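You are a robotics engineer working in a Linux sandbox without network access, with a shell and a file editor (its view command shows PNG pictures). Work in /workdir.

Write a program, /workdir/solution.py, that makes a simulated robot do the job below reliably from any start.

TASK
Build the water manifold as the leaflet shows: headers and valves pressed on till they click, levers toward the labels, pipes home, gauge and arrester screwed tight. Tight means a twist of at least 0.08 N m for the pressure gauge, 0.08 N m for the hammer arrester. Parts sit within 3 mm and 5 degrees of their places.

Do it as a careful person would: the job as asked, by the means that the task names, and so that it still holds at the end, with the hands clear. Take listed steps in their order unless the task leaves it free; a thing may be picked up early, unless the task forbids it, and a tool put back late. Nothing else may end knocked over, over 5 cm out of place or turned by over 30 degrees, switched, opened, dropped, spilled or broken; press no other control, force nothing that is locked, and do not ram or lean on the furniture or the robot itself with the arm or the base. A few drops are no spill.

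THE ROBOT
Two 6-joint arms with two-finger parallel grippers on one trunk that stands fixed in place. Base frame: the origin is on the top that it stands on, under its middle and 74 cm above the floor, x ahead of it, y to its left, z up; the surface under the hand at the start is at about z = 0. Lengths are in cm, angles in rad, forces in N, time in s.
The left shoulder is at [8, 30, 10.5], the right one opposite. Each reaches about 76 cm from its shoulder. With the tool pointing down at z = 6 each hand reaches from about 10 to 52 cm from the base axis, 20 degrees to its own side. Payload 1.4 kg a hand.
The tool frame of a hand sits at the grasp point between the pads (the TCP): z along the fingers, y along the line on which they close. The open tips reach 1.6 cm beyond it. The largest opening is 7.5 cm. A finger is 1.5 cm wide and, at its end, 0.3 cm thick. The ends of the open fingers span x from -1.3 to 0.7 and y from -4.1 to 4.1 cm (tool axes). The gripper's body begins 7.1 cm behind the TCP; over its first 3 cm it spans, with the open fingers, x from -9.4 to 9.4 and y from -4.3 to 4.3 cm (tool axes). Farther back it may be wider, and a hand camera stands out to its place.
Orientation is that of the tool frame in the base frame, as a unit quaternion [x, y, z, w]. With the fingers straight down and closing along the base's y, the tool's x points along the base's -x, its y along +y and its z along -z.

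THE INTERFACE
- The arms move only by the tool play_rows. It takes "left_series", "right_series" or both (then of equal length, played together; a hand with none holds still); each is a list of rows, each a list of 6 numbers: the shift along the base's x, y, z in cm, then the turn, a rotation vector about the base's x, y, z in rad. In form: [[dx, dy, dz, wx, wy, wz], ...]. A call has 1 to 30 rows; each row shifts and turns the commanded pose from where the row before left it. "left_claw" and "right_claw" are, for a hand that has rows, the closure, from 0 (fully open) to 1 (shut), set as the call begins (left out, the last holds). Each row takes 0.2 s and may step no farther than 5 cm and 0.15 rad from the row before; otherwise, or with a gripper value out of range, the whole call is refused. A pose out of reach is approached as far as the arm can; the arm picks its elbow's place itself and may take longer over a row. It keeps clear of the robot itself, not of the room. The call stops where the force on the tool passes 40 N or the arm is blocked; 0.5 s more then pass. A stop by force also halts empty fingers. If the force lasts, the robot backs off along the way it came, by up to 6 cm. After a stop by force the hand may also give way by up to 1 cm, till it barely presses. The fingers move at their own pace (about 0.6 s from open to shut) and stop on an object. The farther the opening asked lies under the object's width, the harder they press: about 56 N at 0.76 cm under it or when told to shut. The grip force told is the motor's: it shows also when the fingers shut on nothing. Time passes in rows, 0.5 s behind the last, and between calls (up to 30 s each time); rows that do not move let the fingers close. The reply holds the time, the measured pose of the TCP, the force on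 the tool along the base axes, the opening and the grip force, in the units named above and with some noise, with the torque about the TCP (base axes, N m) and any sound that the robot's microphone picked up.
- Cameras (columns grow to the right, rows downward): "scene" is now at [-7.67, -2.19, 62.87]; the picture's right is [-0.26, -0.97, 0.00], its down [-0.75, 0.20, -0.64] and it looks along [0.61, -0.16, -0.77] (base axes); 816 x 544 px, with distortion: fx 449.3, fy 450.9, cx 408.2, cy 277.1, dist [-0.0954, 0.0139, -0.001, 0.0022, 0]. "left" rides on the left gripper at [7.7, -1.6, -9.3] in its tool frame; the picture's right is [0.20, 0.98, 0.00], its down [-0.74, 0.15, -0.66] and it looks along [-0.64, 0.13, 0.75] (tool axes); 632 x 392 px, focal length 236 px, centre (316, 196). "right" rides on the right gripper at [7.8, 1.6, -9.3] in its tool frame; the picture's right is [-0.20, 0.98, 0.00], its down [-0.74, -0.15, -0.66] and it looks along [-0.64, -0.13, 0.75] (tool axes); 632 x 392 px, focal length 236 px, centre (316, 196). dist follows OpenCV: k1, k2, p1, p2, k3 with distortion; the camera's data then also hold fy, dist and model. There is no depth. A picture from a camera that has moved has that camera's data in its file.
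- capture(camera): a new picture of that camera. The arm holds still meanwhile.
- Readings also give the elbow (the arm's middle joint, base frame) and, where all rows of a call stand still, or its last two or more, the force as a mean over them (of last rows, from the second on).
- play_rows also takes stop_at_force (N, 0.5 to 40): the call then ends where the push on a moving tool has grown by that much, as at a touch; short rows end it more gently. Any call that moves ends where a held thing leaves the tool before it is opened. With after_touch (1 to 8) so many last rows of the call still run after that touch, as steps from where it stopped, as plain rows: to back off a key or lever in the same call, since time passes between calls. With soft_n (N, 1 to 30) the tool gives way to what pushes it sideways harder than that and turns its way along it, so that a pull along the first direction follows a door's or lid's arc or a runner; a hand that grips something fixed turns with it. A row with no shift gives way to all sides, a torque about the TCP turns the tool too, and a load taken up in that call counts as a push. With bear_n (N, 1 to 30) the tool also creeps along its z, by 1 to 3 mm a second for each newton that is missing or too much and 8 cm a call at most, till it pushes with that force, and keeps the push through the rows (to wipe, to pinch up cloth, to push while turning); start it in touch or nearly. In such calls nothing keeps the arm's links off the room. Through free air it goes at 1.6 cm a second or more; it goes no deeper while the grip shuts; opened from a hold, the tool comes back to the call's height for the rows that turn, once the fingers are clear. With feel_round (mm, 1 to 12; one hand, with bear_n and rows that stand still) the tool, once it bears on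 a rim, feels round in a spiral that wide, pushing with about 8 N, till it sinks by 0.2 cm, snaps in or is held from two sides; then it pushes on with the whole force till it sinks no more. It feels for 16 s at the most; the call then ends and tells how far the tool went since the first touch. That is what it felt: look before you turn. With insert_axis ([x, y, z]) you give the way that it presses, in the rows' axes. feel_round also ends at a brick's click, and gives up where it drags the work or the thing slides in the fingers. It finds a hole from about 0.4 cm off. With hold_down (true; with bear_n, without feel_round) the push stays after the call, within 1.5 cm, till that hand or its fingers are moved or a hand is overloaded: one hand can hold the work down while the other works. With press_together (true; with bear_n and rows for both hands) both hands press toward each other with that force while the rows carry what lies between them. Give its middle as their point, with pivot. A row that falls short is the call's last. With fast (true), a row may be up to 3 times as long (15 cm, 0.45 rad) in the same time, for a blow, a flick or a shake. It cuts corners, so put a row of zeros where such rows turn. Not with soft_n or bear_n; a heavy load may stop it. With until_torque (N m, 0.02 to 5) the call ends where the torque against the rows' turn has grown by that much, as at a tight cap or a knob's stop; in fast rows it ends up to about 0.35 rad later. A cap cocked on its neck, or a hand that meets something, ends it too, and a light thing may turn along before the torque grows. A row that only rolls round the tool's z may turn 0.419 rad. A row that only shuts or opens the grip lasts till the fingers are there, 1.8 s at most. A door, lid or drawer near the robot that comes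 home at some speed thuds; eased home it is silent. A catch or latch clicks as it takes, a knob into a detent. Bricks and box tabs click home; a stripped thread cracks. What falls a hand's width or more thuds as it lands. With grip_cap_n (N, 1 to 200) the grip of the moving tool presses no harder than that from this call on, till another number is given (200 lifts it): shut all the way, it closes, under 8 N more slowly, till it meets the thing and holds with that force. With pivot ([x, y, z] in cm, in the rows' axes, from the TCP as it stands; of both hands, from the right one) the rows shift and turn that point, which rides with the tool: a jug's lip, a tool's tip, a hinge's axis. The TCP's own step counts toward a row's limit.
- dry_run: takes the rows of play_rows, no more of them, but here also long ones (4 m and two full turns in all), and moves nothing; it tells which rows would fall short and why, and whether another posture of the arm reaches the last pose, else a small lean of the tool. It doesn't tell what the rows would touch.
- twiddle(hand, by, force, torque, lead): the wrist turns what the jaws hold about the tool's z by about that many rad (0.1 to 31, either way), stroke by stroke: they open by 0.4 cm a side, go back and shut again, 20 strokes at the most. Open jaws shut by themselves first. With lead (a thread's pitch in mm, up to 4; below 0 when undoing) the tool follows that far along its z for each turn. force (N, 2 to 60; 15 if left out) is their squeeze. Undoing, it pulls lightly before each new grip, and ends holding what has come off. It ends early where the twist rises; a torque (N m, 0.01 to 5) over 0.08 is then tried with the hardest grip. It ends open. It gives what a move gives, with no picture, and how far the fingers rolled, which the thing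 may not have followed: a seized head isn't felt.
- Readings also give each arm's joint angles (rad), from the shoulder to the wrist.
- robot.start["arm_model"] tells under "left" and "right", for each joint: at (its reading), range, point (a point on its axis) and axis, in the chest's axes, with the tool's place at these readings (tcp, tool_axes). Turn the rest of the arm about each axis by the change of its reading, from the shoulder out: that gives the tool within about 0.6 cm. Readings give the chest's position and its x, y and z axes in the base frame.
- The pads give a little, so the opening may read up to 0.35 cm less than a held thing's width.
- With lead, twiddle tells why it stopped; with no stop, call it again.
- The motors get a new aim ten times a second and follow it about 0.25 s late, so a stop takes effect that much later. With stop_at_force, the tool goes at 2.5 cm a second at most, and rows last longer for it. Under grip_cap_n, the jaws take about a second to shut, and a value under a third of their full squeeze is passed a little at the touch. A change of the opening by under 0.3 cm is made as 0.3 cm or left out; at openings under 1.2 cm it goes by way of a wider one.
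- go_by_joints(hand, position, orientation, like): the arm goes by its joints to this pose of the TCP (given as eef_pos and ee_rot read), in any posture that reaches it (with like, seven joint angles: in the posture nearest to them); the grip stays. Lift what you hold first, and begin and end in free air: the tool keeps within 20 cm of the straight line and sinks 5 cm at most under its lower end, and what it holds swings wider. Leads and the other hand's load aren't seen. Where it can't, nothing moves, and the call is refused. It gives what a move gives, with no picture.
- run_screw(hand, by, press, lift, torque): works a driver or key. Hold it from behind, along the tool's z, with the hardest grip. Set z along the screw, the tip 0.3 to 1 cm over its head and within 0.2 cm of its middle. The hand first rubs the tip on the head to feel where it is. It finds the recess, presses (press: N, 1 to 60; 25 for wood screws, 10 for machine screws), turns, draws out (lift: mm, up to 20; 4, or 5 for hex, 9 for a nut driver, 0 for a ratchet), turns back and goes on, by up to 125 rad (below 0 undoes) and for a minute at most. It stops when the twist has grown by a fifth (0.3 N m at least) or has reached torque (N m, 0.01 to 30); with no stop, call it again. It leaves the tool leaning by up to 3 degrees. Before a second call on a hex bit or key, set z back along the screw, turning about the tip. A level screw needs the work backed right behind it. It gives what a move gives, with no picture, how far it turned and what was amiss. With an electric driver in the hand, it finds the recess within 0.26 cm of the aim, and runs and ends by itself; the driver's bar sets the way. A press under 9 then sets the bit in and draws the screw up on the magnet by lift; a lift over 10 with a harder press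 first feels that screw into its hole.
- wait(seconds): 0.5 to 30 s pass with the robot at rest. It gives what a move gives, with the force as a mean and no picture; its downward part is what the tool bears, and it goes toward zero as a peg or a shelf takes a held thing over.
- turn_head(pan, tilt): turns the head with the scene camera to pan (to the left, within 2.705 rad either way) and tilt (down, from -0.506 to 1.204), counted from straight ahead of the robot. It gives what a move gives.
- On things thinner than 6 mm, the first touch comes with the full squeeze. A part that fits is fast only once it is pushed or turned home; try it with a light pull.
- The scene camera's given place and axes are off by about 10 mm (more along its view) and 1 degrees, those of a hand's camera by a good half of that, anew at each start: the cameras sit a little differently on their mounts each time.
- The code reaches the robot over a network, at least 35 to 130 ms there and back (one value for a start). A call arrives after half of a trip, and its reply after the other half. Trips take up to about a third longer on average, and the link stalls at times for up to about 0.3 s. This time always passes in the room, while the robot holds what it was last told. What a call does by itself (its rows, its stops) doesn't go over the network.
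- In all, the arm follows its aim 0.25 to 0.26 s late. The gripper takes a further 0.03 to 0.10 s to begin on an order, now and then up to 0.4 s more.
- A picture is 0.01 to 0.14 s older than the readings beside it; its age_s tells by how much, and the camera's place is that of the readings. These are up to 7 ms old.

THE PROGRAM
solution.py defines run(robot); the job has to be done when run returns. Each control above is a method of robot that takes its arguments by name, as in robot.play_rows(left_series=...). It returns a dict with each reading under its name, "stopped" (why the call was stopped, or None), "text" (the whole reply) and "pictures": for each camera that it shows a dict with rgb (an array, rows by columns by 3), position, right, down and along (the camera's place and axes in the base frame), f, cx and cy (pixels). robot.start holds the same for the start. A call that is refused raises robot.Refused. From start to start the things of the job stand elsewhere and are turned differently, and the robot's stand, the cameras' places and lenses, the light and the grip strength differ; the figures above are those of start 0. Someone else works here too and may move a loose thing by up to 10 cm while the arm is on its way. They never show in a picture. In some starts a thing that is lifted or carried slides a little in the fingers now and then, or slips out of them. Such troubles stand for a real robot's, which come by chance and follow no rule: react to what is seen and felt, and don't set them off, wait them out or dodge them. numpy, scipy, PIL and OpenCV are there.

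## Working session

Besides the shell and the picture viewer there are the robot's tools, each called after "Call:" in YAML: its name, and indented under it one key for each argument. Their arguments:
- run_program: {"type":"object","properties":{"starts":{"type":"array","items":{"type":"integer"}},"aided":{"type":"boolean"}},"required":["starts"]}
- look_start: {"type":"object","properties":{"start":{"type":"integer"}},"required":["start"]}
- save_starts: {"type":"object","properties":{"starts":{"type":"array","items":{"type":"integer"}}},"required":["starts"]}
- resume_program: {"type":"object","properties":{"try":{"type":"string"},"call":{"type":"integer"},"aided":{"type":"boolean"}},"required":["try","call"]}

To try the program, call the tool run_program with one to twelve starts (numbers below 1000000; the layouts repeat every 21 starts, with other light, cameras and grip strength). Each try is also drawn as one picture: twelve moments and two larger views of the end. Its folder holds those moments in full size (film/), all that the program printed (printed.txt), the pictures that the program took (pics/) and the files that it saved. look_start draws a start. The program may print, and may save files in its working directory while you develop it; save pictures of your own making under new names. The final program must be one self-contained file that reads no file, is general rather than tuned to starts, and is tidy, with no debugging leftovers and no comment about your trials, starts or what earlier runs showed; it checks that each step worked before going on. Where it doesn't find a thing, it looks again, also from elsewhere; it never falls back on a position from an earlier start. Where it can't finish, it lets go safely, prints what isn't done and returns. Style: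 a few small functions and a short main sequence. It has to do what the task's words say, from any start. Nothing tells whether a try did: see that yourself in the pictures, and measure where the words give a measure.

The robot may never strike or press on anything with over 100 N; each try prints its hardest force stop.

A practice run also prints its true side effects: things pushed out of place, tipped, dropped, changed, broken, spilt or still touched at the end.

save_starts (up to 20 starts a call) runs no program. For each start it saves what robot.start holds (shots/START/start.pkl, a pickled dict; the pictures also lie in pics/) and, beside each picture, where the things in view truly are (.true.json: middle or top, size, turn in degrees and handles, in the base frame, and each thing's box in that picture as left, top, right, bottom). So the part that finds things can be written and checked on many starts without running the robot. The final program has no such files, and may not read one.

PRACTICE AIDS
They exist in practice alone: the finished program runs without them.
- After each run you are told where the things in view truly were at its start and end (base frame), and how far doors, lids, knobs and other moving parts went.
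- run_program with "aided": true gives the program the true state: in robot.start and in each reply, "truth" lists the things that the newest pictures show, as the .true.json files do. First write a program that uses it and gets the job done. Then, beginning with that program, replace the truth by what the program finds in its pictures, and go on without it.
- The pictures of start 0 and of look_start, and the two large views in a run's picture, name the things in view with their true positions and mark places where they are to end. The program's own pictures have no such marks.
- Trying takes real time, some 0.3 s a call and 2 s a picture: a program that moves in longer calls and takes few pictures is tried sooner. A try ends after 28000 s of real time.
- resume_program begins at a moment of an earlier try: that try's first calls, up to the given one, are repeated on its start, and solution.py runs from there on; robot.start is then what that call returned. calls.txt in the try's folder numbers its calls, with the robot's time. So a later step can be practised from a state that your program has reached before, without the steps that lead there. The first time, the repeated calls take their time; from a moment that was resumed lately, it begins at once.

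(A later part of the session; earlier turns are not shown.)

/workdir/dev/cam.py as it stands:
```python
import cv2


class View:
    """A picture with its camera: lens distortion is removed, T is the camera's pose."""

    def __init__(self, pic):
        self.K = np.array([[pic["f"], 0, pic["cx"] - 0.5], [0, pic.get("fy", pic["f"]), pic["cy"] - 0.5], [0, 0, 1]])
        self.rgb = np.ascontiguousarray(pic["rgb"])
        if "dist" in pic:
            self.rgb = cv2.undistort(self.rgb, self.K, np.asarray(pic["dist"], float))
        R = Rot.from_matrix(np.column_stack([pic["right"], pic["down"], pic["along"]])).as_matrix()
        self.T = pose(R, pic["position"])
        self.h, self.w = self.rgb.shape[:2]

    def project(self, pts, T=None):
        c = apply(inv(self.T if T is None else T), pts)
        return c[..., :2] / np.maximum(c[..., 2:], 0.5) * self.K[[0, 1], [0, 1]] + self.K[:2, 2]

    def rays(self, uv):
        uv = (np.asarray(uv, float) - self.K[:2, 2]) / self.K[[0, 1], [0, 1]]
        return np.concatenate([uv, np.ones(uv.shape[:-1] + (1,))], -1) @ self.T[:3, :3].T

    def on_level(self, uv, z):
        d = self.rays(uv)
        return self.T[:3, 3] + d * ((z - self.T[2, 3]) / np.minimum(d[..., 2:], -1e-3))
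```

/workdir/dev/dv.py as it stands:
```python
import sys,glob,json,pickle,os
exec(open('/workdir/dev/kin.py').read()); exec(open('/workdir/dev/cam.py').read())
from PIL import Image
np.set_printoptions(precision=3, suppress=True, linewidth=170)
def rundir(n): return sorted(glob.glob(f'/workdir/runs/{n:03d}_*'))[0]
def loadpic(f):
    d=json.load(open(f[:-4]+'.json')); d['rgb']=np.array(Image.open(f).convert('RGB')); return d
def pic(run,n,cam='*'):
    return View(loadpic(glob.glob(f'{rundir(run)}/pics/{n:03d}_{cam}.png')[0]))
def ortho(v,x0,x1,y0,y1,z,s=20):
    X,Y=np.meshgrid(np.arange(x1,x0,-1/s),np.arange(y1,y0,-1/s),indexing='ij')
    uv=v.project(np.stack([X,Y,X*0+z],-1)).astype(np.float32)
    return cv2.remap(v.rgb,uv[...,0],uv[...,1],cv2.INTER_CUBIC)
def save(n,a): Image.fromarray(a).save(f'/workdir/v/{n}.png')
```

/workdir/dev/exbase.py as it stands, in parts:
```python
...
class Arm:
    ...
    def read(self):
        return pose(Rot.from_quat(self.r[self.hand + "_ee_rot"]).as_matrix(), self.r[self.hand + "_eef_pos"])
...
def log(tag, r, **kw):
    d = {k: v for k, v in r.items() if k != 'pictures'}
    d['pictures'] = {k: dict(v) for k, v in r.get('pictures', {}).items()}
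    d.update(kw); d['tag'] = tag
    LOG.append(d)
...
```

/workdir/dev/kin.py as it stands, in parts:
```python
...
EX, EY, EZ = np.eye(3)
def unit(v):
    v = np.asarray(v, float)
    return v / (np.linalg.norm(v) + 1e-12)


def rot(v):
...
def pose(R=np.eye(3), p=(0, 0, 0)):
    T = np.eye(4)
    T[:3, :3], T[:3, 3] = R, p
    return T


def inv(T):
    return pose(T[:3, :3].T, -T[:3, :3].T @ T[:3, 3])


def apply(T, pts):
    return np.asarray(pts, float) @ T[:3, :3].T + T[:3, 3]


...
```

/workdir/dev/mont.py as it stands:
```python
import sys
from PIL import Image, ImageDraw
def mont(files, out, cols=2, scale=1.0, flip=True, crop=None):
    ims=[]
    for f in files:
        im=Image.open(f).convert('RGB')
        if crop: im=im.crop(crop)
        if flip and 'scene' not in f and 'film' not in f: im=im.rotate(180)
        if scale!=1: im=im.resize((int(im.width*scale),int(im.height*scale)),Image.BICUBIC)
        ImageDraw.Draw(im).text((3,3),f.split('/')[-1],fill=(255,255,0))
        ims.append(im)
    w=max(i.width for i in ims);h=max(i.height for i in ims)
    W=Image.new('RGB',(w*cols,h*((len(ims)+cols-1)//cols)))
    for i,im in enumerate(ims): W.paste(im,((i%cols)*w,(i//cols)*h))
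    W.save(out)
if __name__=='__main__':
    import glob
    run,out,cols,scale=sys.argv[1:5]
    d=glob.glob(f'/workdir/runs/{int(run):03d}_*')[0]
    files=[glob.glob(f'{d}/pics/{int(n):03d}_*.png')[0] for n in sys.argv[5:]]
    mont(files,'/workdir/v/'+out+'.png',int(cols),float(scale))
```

View /workdir/v/a.png

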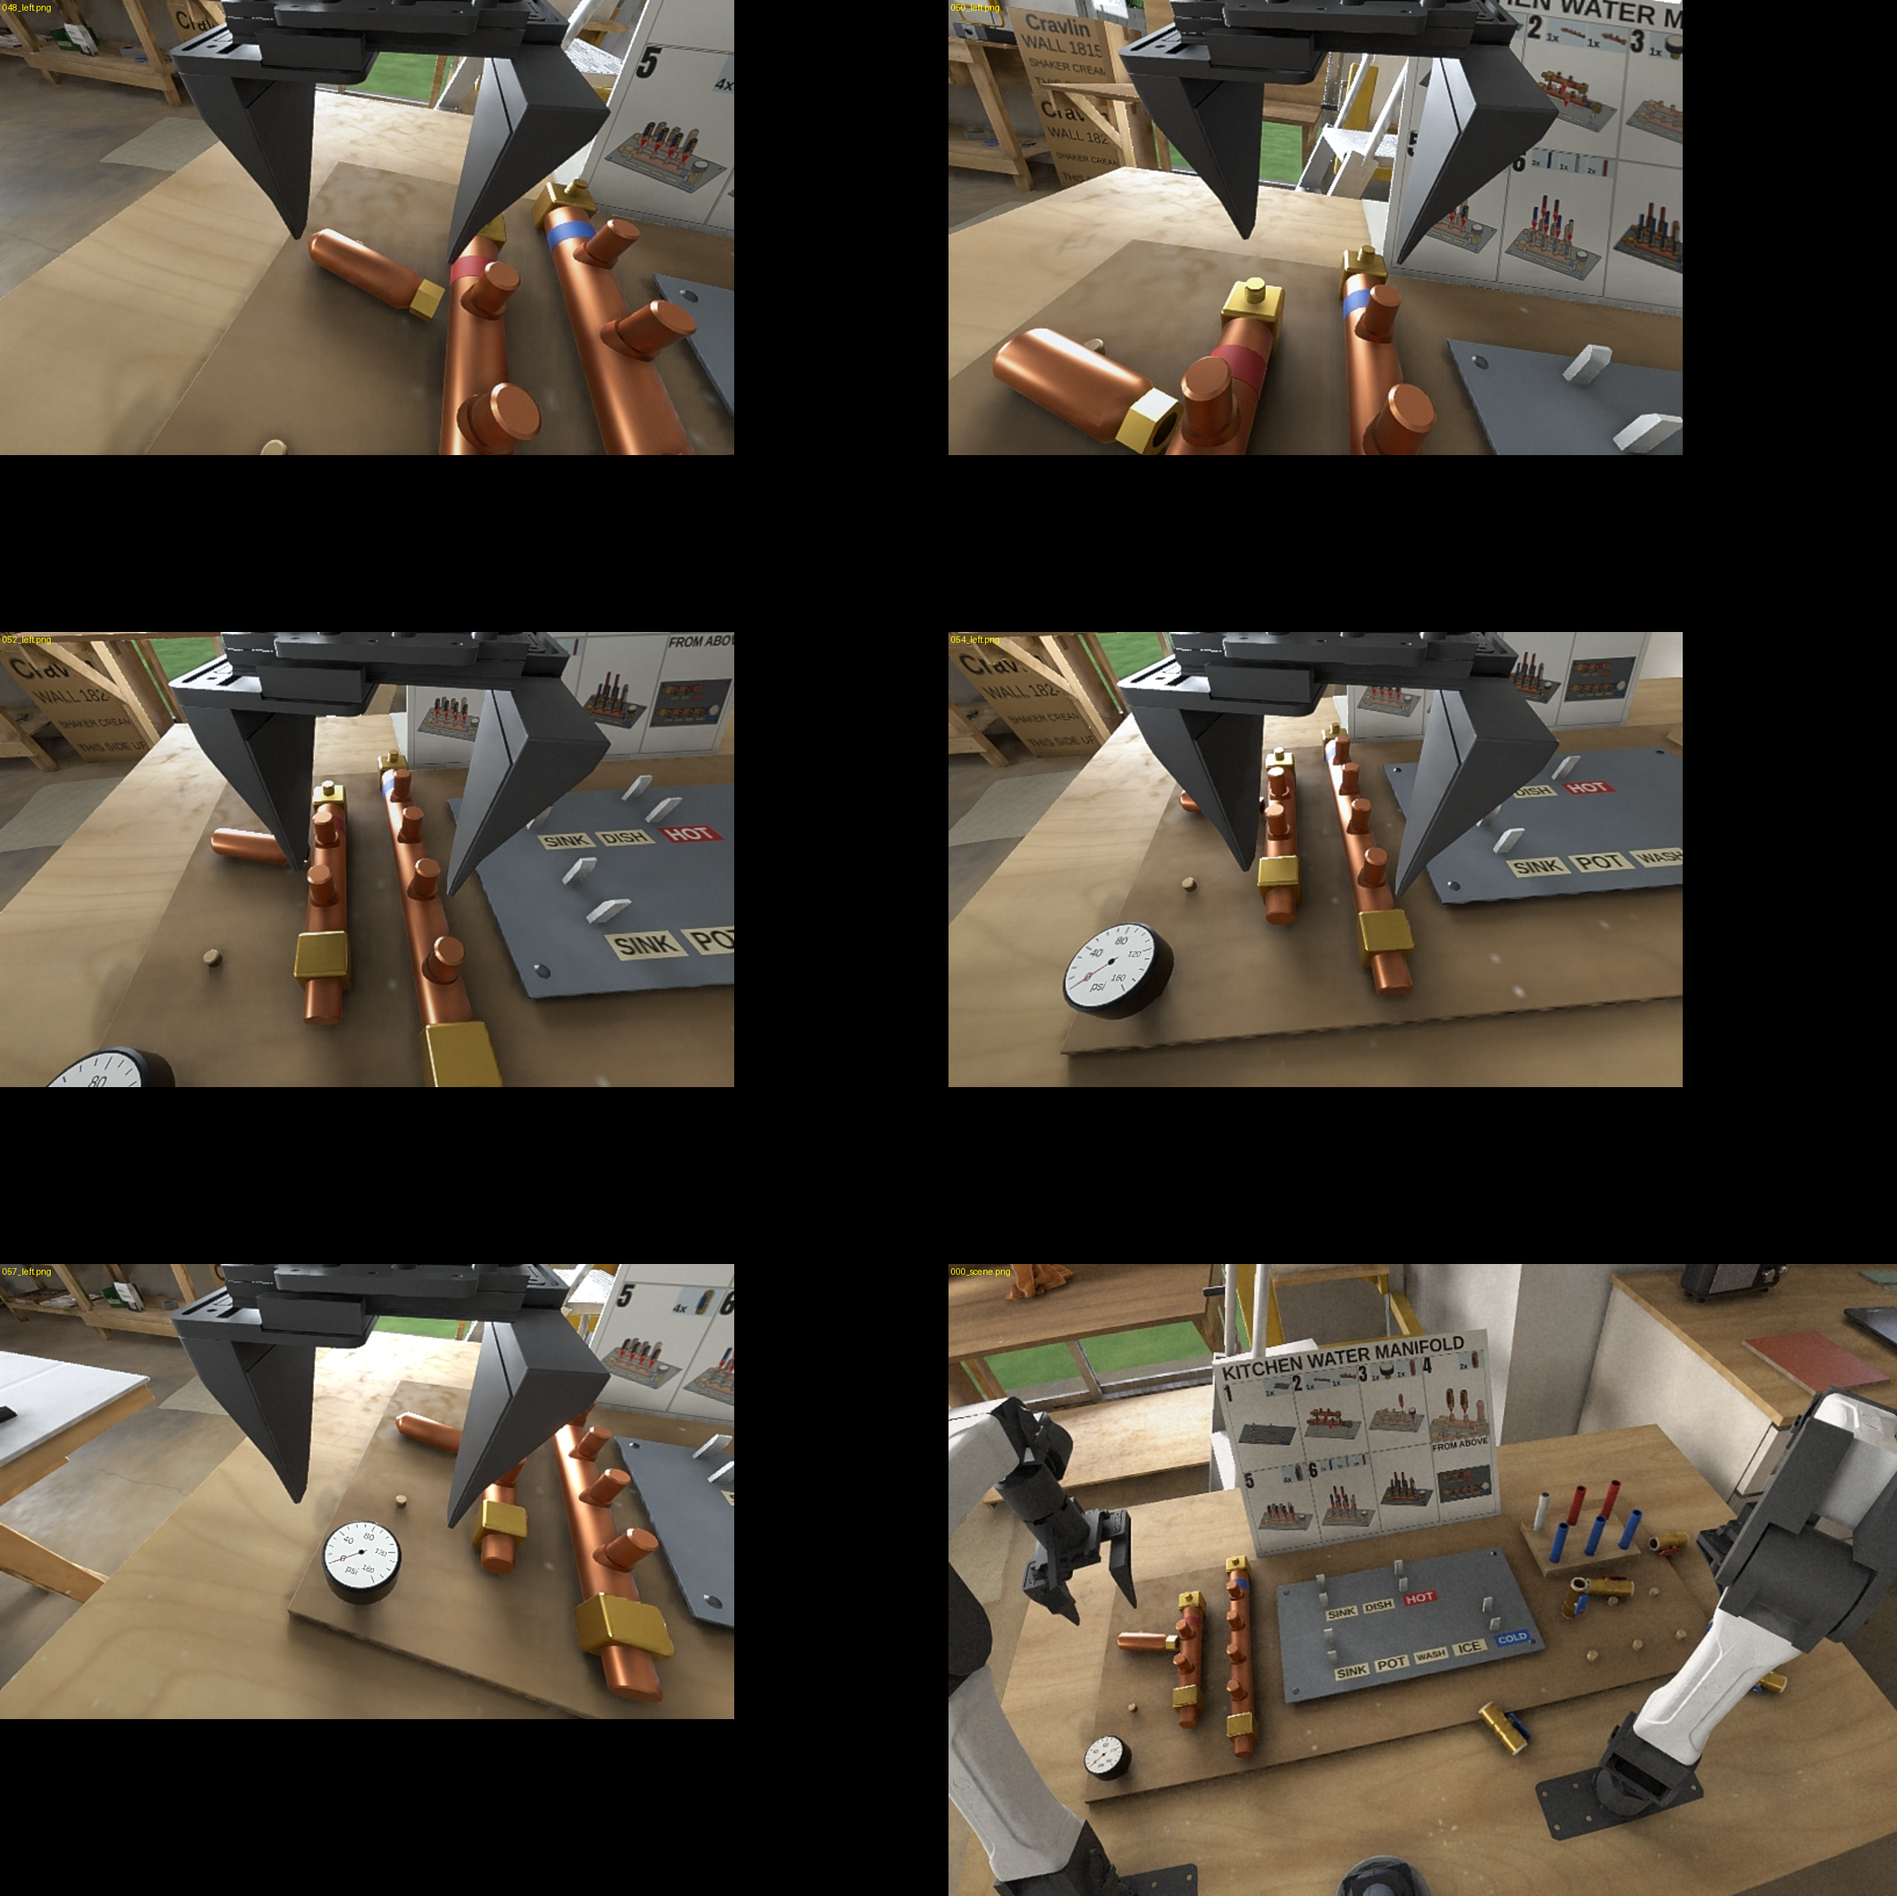

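```bash
cd /workdir; cat > dev/crop.py <<'E'
import sys,glob
from PIL import Image, ImageDraw
def crops(items,out,cols=3,size=560):
    ims=[]
    for run,n,cx,cy,r in items:
        d=run if isinstance(run,str) else sorted(glob.glob(f'/workdir/runs/{run:03d}_*'))[0]
        f=glob.glob(f'{d}/pics/{n:03d}_*.png')[0]
        im=Image.open(f).convert('RGB')
        if 'scene' not in f: im=im.rotate(180)
        im=im.crop((cx-r,cy-r,cx+r,cy+r)).resize((size,size),Image.BICUBIC)
        ImageDraw.Draw(im).text((3,3),f'{n}',fill=(255,255,0)); ims.append(im)
    W=Image.new('RGB',(size*cols,size*((len(ims)+cols-1)//cols)))
    for i,im in enumerate(ims): W.paste(im,((i%cols)*size,(i//cols)*size))
    W.save(f'/workdir/v/{out}.png')
E
python3 -c "
exec(open('dev/crop.py').read())
crops([(4,34,285,272,70),(4,23,560,220,75),(4,30,310,225,55),(4,50,130,330,100),(4,50,270,280,70),(4,34,50,45,45)],'a',3,500)"
```

```text
(no output)
```

View /workdir/v/a.png

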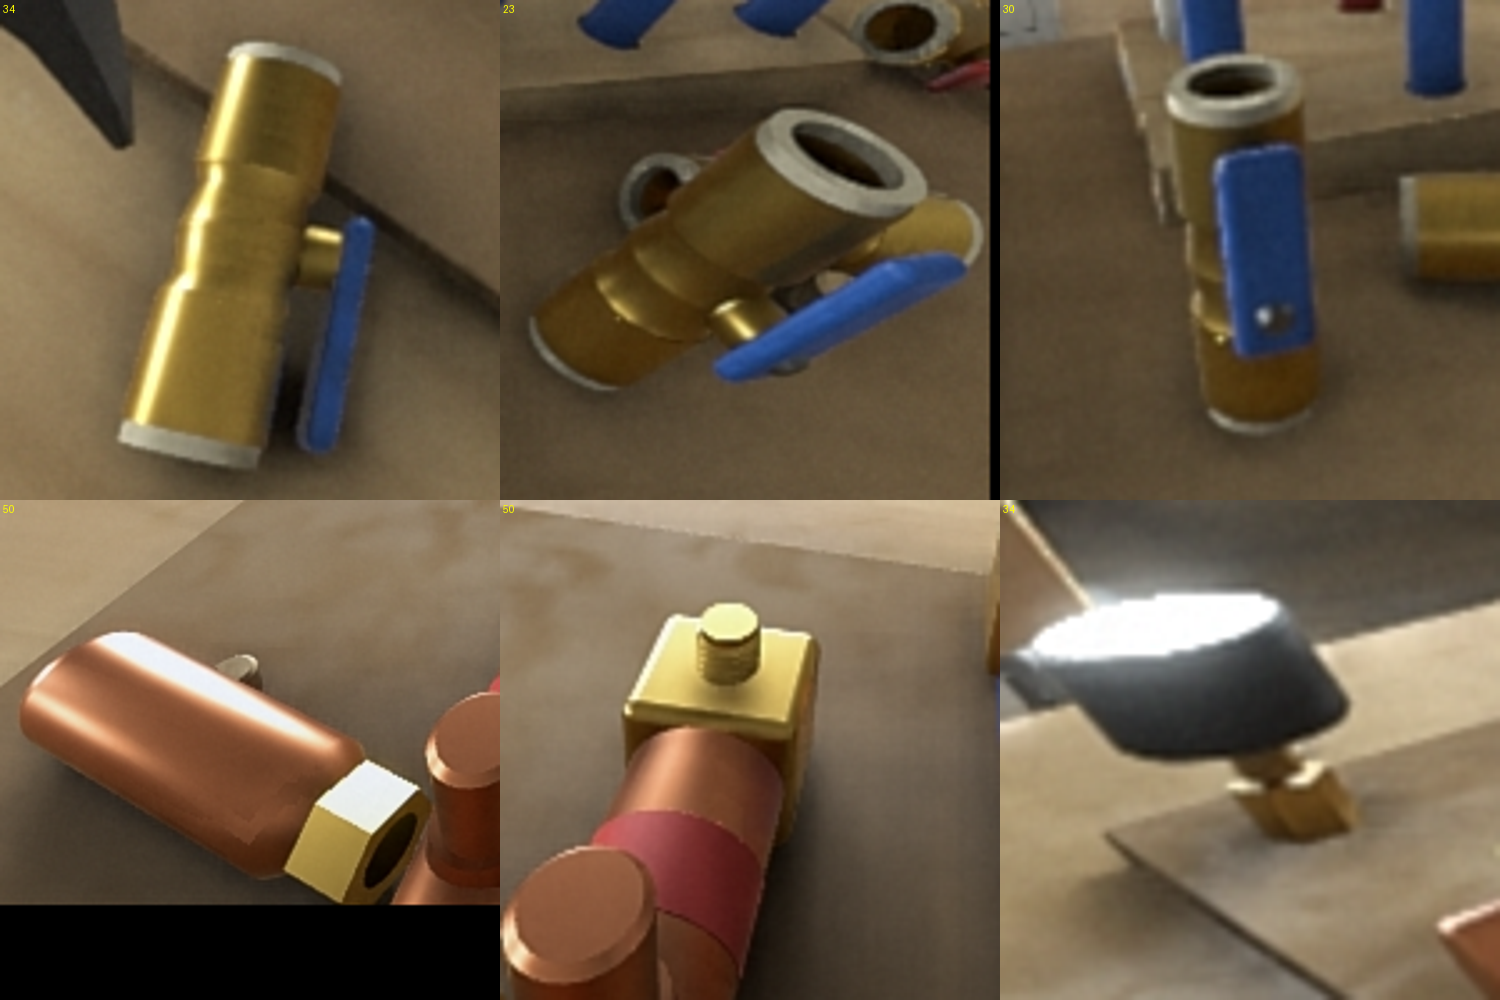

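```bash
cd /workdir; python3 dev/mont.py 7 a 2 1.5 33 37 42 56 7 9; python3 - <<'E'
from PIL import Image
im=Image.open('/workdir/v/a.png'); print(im.size)
E
```

```text
(1896, 1764)
```

View /workdir/v/a.png

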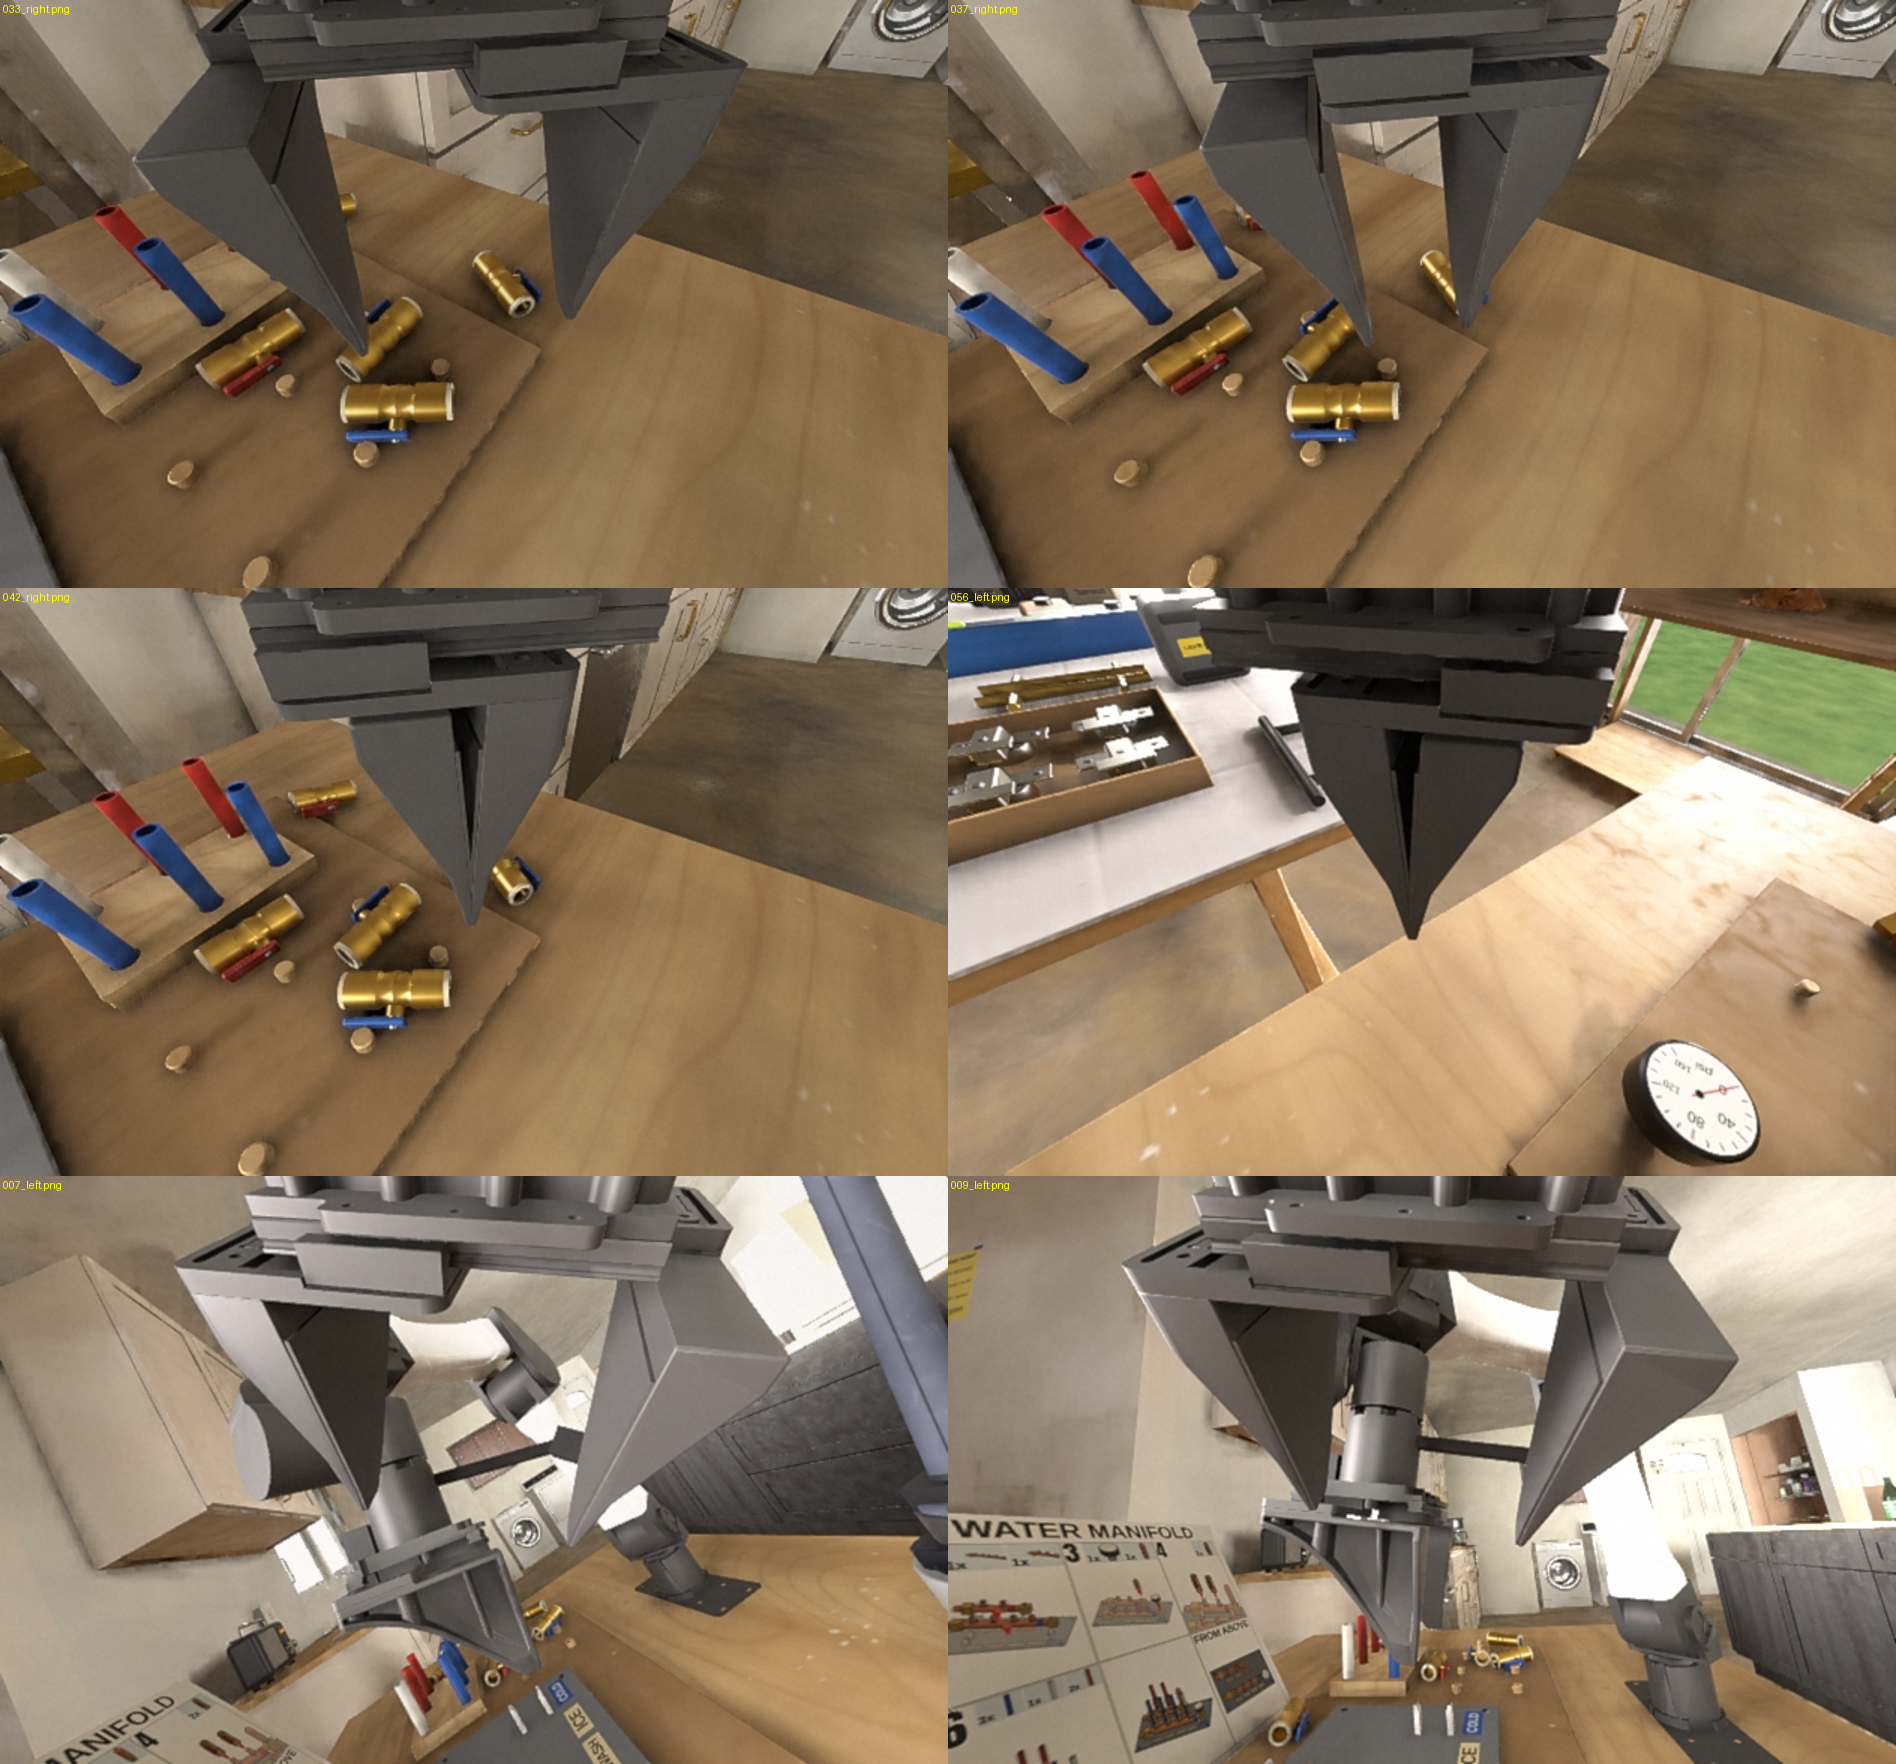

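```bash
cd /workdir; cat > dev/f1.py <<'E'
exec(open('/workdir/dev/dv.py').read())
L=pickle.load(open(rundir(7)+'/log.pkl','rb'))
caps=[(i,d) for i,d in enumerate(L) if d['tag'].startswith('cap')][-10:]
V=[]
for i,d in caps:
    h,p=list(d['pictures'].items())[0]; r=L[i-1]; v=View(p)
    Tt=pose(Rot.from_quat(r[h+'_ee_rot']).as_matrix(),r[h+'_eef_pos']); v.T=inv(Tt)@v.T; v.width=r[h+'_width']; V.append(v); print(h,v.width,v.T[:3,3])
def tri(obs,side):
    A=np.zeros((3,3));b=np.zeros(3)
    for k,(u,w) in obs:
        v=V[k]; uv=np.array([632-u/1.5-.5,392-w/1.5-.5]); d=unit(v.rays(uv)); o=v.T[:3,3]-EY*side*v.width/2
        P=np.eye(3)-np.outer(d,d); A+=P; b+=P@o
    return np.linalg.solve(A,b)
for n,a,b,s in [('tip',(362,355),(421,346),1),('outsh',(135,160),(251,148),1),('insh',(249,148),(359,135),1),('padtop',(275,184),(375,172),1),('kink',(153,186),(265,175),1),
  ('tip2',(571,319),(518,329),-1),('root2',(746,64),(659,70),-1),('kink2',(703,160),(625,166),-1),('padtop2',(640,136),(559,152),-1),('far2',(544,113),(492,116),-1)]:
    print(n,tri([(0,a),(2,b)],s))
E
python3 dev/f1.py; python3 -c "
exec(open('dev/crop.py').read())
crops([(7,33,235,205,40),(7,33,385,185,40),(7,42,315,195,40),(7,9,245,290,65),(7,12,316,250,140),(7,15,316,250,140)],'a',3,560)"
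```

```text
right 7.49 [ 7.783  1.608 -9.331]
right 5.28 [ 7.79   1.589 -9.282]
right 3.39 [ 7.794  1.611 -9.283]
right 1.5 [ 7.746  1.639 -9.331]
right 0.0 [ 7.753  1.638 -9.331]
left 7.49 [ 7.737 -1.552 -9.406]
left 5.28 [ 7.76  -1.523 -9.399]
left 3.39 [ 7.737 -1.547 -9.401]
left 1.5 [ 7.736 -1.547 -9.411]
left 0.0 [ 7.733 -1.548 -9.411]
tip [0.779 0.322 1.213]
outsh [ 0.472  2.757 -6.007]
insh [ 0.626  0.697 -6.122]
padtop [ 0.601  0.557 -5.318]
kink [ 0.665  2.665 -5.553]
tip2 [0.718 0.162 1.293]
root2 [ 0.391 -2.187 -6.822]
kink2 [ 0.954 -1.766 -4.991]
padtop2 [ 0.425 -0.243 -5.355]
far2 [-5.745 -0.24  -3.578]
```

View /workdir/v/a.png

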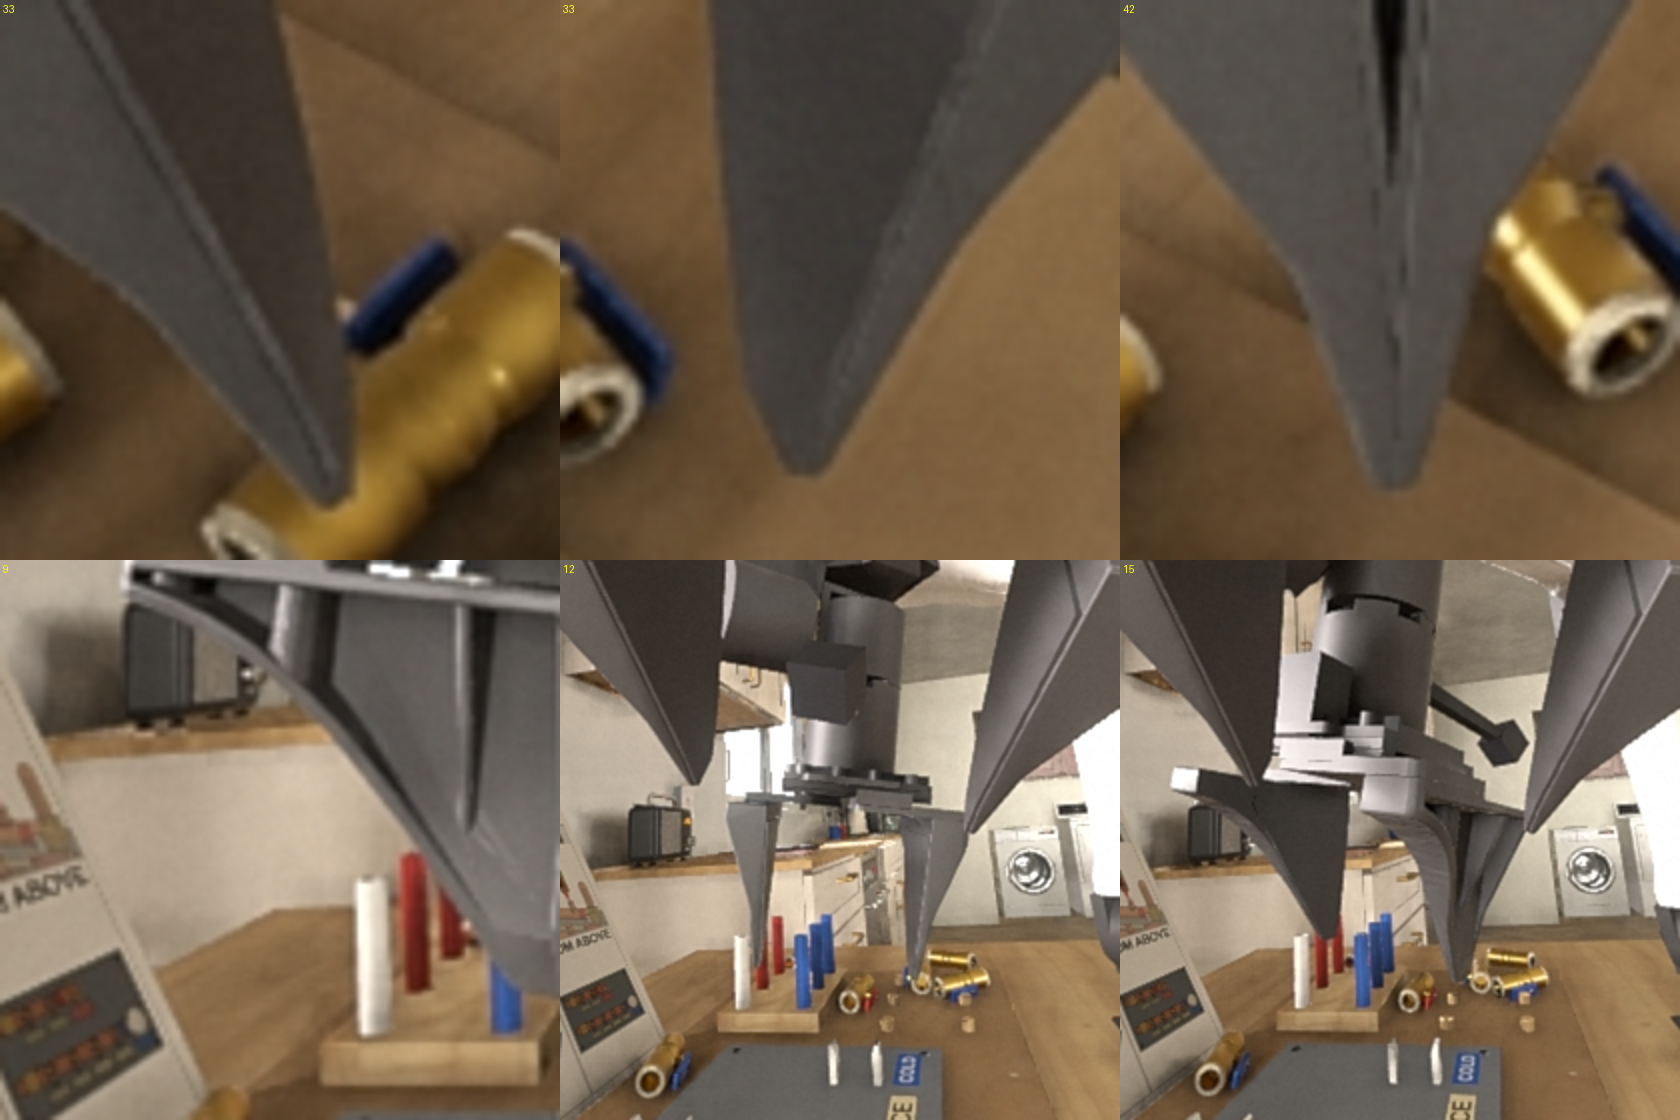

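```bash
cd /workdir; cat > dev/geo.py <<'E'
from scipy.spatial import ConvexHull


def lathe(profile, at=(0, 0, 0), turn=(0, 0, 0), sides=24):
    """Corners of a round body with the given (radius, height) outline; six sides make a nut."""
    a = (np.arange(sides) + 0.5) * 2 * np.pi / sides
    k = 2 / (1 + np.cos(np.pi / sides)) if sides > 6 else 1.0
    pts = [np.c_[k * r * np.cos(a), k * r * np.sin(a), 0 * a + z] for r, z in profile]
    return apply(pose(rot(turn), at), np.vstack(pts))


def box(x, y, z, bevel=0.0):
    lo, hi = np.array([x, y, z], float).T
    signs = np.array([[i, j, k] for i in (-1, 1) for j in (-1, 1) for k in (-1, 1)])
    cuts = bevel * (1 - np.eye(3)) if bevel else [0.0]
    return np.vstack([(lo + hi) / 2 + signs * ((hi - lo) / 2 - cut) for cut in cuts])


class Body:
    """A rigid thing made of convex solids, each given as (colour, corners)."""

    def __init__(self, solids):
        self.solids = solids
        self.colour = np.array([COLOURS.index(c) for c, _ in solids])
        self.verts = np.vstack([p for _, p in solids])
        planes, edges, first, v0, f0 = [], [], [], 0, 0
        for k, (_, pts) in enumerate(solids):
            hull = ConvexHull(pts)
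            eq, face = np.unique(hull.equations.round(5), axis=0, return_inverse=True)
            face = face.ravel()
            i, j = np.nonzero(face[:, None] < face[hull.neighbors])
            edges.append(np.c_[hull.simplices[i, (j + 1) % 3] + v0, hull.simplices[i, (j + 2) % 3] + v0,
                               face[i] + f0, face[hull.neighbors[i, j]] + f0, 0 * i + k])
            planes.append(eq)
            first.append(f0)
            v0, f0 = v0 + len(pts), f0 + len(eq)
        self.planes, self.edges, self.first = np.vstack(planes), np.vstack(edges), np.array(first)
        self.lo, self.hi = self.verts.min(0), self.verts.max(0)
        self.mid = (self.lo + self.hi) / 2

    def cast(self, eye, rays):
        """For each ray: how far along it the body begins (inf if missed) and with which solid."""
        far, solid = np.full(len(rays), np.inf), np.full(len(rays), -1)
        a, b = (self.lo - eye) / (rays + 1e-12), (self.hi - eye) / (rays + 1e-12)
        near = np.nonzero(np.maximum(np.minimum(a, b).max(1), 0) <= np.maximum(a, b).min(1))[0]
        if len(near):
            slope = (self.planes[:, :3] @ rays[near].T + 1e-12).astype(np.float32)
            t = -(self.planes[:, :3] @ eye + self.planes[:, 3]).astype(np.float32)[:, None] / slope
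            enter = np.maximum.reduceat(np.where(slope < 0, t, 0), self.first)
            leave = np.minimum.reduceat(np.where(slope > 0, t, np.inf), self.first)
            enter[enter >= leave] = np.inf
            far[near], solid[near] = enter.min(0), enter.argmin(0)
        return far, np.where(np.isfinite(far), solid, -1)

    def gap(self, pts):
        """Roughly how far points lie outside the body (below 0: inside)."""
        d = self.planes[:, :3] @ pts.T + self.planes[:, 3:]
        return np.maximum.reduceat(d, self.first).min(0)

    def outline(self, eye, spacing):
        """Points on the solids' outlines as seen from eye, spacing (rad) apart: (edge, share of its length)."""
        facing = self.planes[:, :3] @ eye + self.planes[:, 3] > 0
        e = self.edges[facing[self.edges[:, 2]] != facing[self.edges[:, 3]]]
        a, b = self.verts[e[:, 0]] - eye, self.verts[e[:, 1]] - eye
        span = np.linalg.norm(np.cross(a, b), axis=1) / np.linalg.norm(a, axis=1) / np.linalg.norm(b, axis=1)
        ends = np.cumsum(span + 1e-9)
        at = np.arange(spacing / 2, ends[-1], spacing)
        k = np.searchsorted(ends, at)
        return e[k], (1 - (ends[k] - at) / (span[k] + 1e-9))[:, None]
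E
cat > dev/parts0.py <<'E'
COLOURS = ["brass", "copper", "red", "blue", "white", "dark", "cream", "plate", "wood"]
ALONG_Y, ALONG_X = (-np.pi / 2, 0, 0), (0, np.pi / 2, 0)
G = dict(
 valve=dict(rr=1.15, rh=.25, r=1.2, s=2.4, w0=1.0, w1=1.15, wz=.3, st=.45, lx0=-2.2, lx1=-1.8, ly=.6, lz0=2.8, lz1=6.3, lb=.12),
 header=dict(r=1.3, ri=1.0, y0=7.6, b0=3.0, b1=5.7, bw=1.6, sb0=-1.35, sb1=1.35, sr=.8, ch=.15, cr=.95, cz=3.5, tr=.5, tz=4.1, d0=1.2, d1=2.5, top=5.6, bb=.15, sy=6.3, ic=.1),
 arrester=dict(hr=1.1, hz=1.2, r=1.25, n0=.8, nz=1.8, tz=8.9, tr=.7),
 gauge=dict(hr=1.1, hz=1.2, sr=.5, cz=2.4, r=2.5, dr=2.25, top=4.55),
 finger=dict(t0=.03, t1=.15, tx=-.1, kz=-.7, k0=0.0, k1=.55, kx=-1.4, mz=-5.2, m0=.2, m1=2.15, mx=-4.6, fx=.7, fm=.7, r0=.3, r1=2.4, rz=-6.1,rx=-6),
 plate=dict(fx=-7.2, bx=2.78, y0=8.78, lw=4.7, lh=1.9, cy=-14.05, hy=-3.0, cw=5.0, chh=2.0, cx=-3.5, hx=6.5, c1=11.2, c2=-11.5, h2=-.6, pw=.5, p0=1.35, pt=.35, pz=2.0, pt2=3.0, p2=1.8),
)
def valve(g, colour='blue'):
    return [("white", lathe([(g['rr'], 0), (g['rr'], g['rh'])])), ("white", lathe([(g['rr'], 6.8 - g['rh']), (g['rr'], 6.8)])),
            ("brass", lathe([(g['r'], g['rh']), (g['r'], g['s'])])), ("brass", lathe([(g['r'], 6.8 - g['s']), (g['r'], 6.8 - g['rh'])])),
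            ("brass", lathe([(g['w0'], g['s']), (g['w1'], 3.4 - g['wz']), (g['w1'], 3.4 + g['wz']), (g['w0'], 6.8 - g['s'])])),
            ("brass", lathe([(g['st'], g['lx1']), (g['st'], -0.9)], (0, 0, 3.4), ALONG_X, 12)),
            (colour, box((g['lx0'], g['lx1']), (-g['ly'], g['ly']), (g['lz0'], g['lz1']), g['lb']))]
def header(g, n=4, colour='blue'):
    ys = -5.5 * (n - 1) - g['sy']; ax = (0, 0, 1.6); L = 31.8 - 5.5 * (4 - n)
    s = [("copper", lathe([(g['r'], ys + g['sb1'] + g['d1']), (g['r'], g['b0'])], ax, ALONG_Y)),
         (colour, lathe([(g['r'], ys + g['sb1'] + g['d0']), (g['r'], ys + g['sb1'] + g['d1'])], ax, ALONG_Y)),
         ("copper", lathe([(g['r'], ys + g['sb1']), (g['r'], ys + g['sb1'] + g['d0'])], ax, ALONG_Y)),
         ("copper", lathe([(g['ri'], g['b1']), (g['ri'], g['y0'] - g['ic']), (g['ri'] - g['ic'], g['y0'])], ax, ALONG_Y)),
         ("brass", box((-g['bw'], g['bw']), (g['b0'], g['b1']), (0, 3.2), g['bb'])),
         ("brass", box((-g['bw'], g['bw']), (ys + g['sb0'], ys + g['sb1']), (0, 3.2), g['bb'])),
         ("brass", lathe([(g['tr'], 3.2), (g['tr'], g['tz'])], (0, ys, 0), sides=16))]
    for i in range(n):
        s += [("copper", lathe([(g['sr'], g['cz']), (g['sr'], g['top'] - g['ch']), (g['sr'] - g['ch'], g['top'])], (0, -5.5 * i, 0))),
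              ("copper", lathe([(g['cr'], 2.0), (g['cr'], g['cz'])], (0, -5.5 * i, 0)))]
    return s
def arrester(g):
    return [("brass", lathe([(g['hr'], 0), (g['hr'], g['hz'])], sides=6)),
            ("copper", lathe([(g['n0'], g['hz']), (g['r'], g['nz']), (g['r'], g['tz']), (g['tr'], 9.4)]))]
def gauge(g):
    return [("brass", lathe([(g['hr'], 0), (g['hr'], g['hz'])], sides=6)), ("brass", lathe([(g['sr'], g['hz']), (g['sr'], g['cz'])], sides=12)),
            ("dark", lathe([(g['r'], g['cz']), (g['r'], g['top'])], sides=36)), ("white", lathe([(g['dr'], 4.5), (g['dr'], 4.6)], sides=36))]
def fingers(g, width):
    s = []
    for side in (1, -1):
        def level(z, y0, y1, x, fx): return [[a, side * (width / 2 + b), z] for a in (x, fx) for b in (y0, y1)]
        tip, kink = level(1.6, g['t0'], g['t1'], g['tx'], g['fx']), level(g['kz'], g['k0'], g['k1'], g['kx'], g['fx'])
        mid, root = level(g['mz'], g['m0'], g['m1'], g['mx'], g['fm']), level(g['rz'], g['r0'], g['r1'], g['rx'], g['fm'])
        s += [("dark", np.array(tip + kink)), ("dark", np.array(kink + mid)), ("dark", np.array(mid + root))]
    return s
def plate(g):
    def label(c, x, y, h, w): return c, box((x - h / 2, x + h / 2), (y - w / 2, y + w / 2), (-0.01, 0.005))
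    s = [("plate", box((-10, 10), (-18, 18), (-0.4, 0)))]
    s += [label("cream", g['fx'], g['y0'] - 5.5 * i, g['lh'], g['lw']) for i in range(4)]
    s += [label("cream", g['bx'], g['y0'] - 5.5 * i, g['lh'], g['lw']) for i in range(2)]
    s += [label("blue", g['fx'], g['cy'], g['chh'], g['cw']), label("red", g['bx'], g['hy'], g['chh'], g['cw'])]
    for x, y in [(g['cx'], g['c1']), (g['cx'], g['c2']), (g['hx'], g['c1']), (g['hx'], g['h2'])]:
        for side in (-1, 1):
            def level(z, u): return [[x + side * (u + a), y + b, z] for a in (0, g['pt']) for b in (-g['pw'], g['pw'])]
            s += [("white", np.array(level(0, g['p0']) + level(g['pz'], g['p0']))), ("white", np.array(level(g['pz'], g['p0']) + level(g['pt2'], g['p2'])))]
    return s
E
python3 -c "
exec(open('dev/crop.py').read())
crops([(4,23,372,240,50),(4,23,50,165,45),(4,50,555,340,60),(4,50,370,290,80),(4,57,545,310,70),(4,48,500,210,70)],'a',3,500)"
```

```text
(no output)
```

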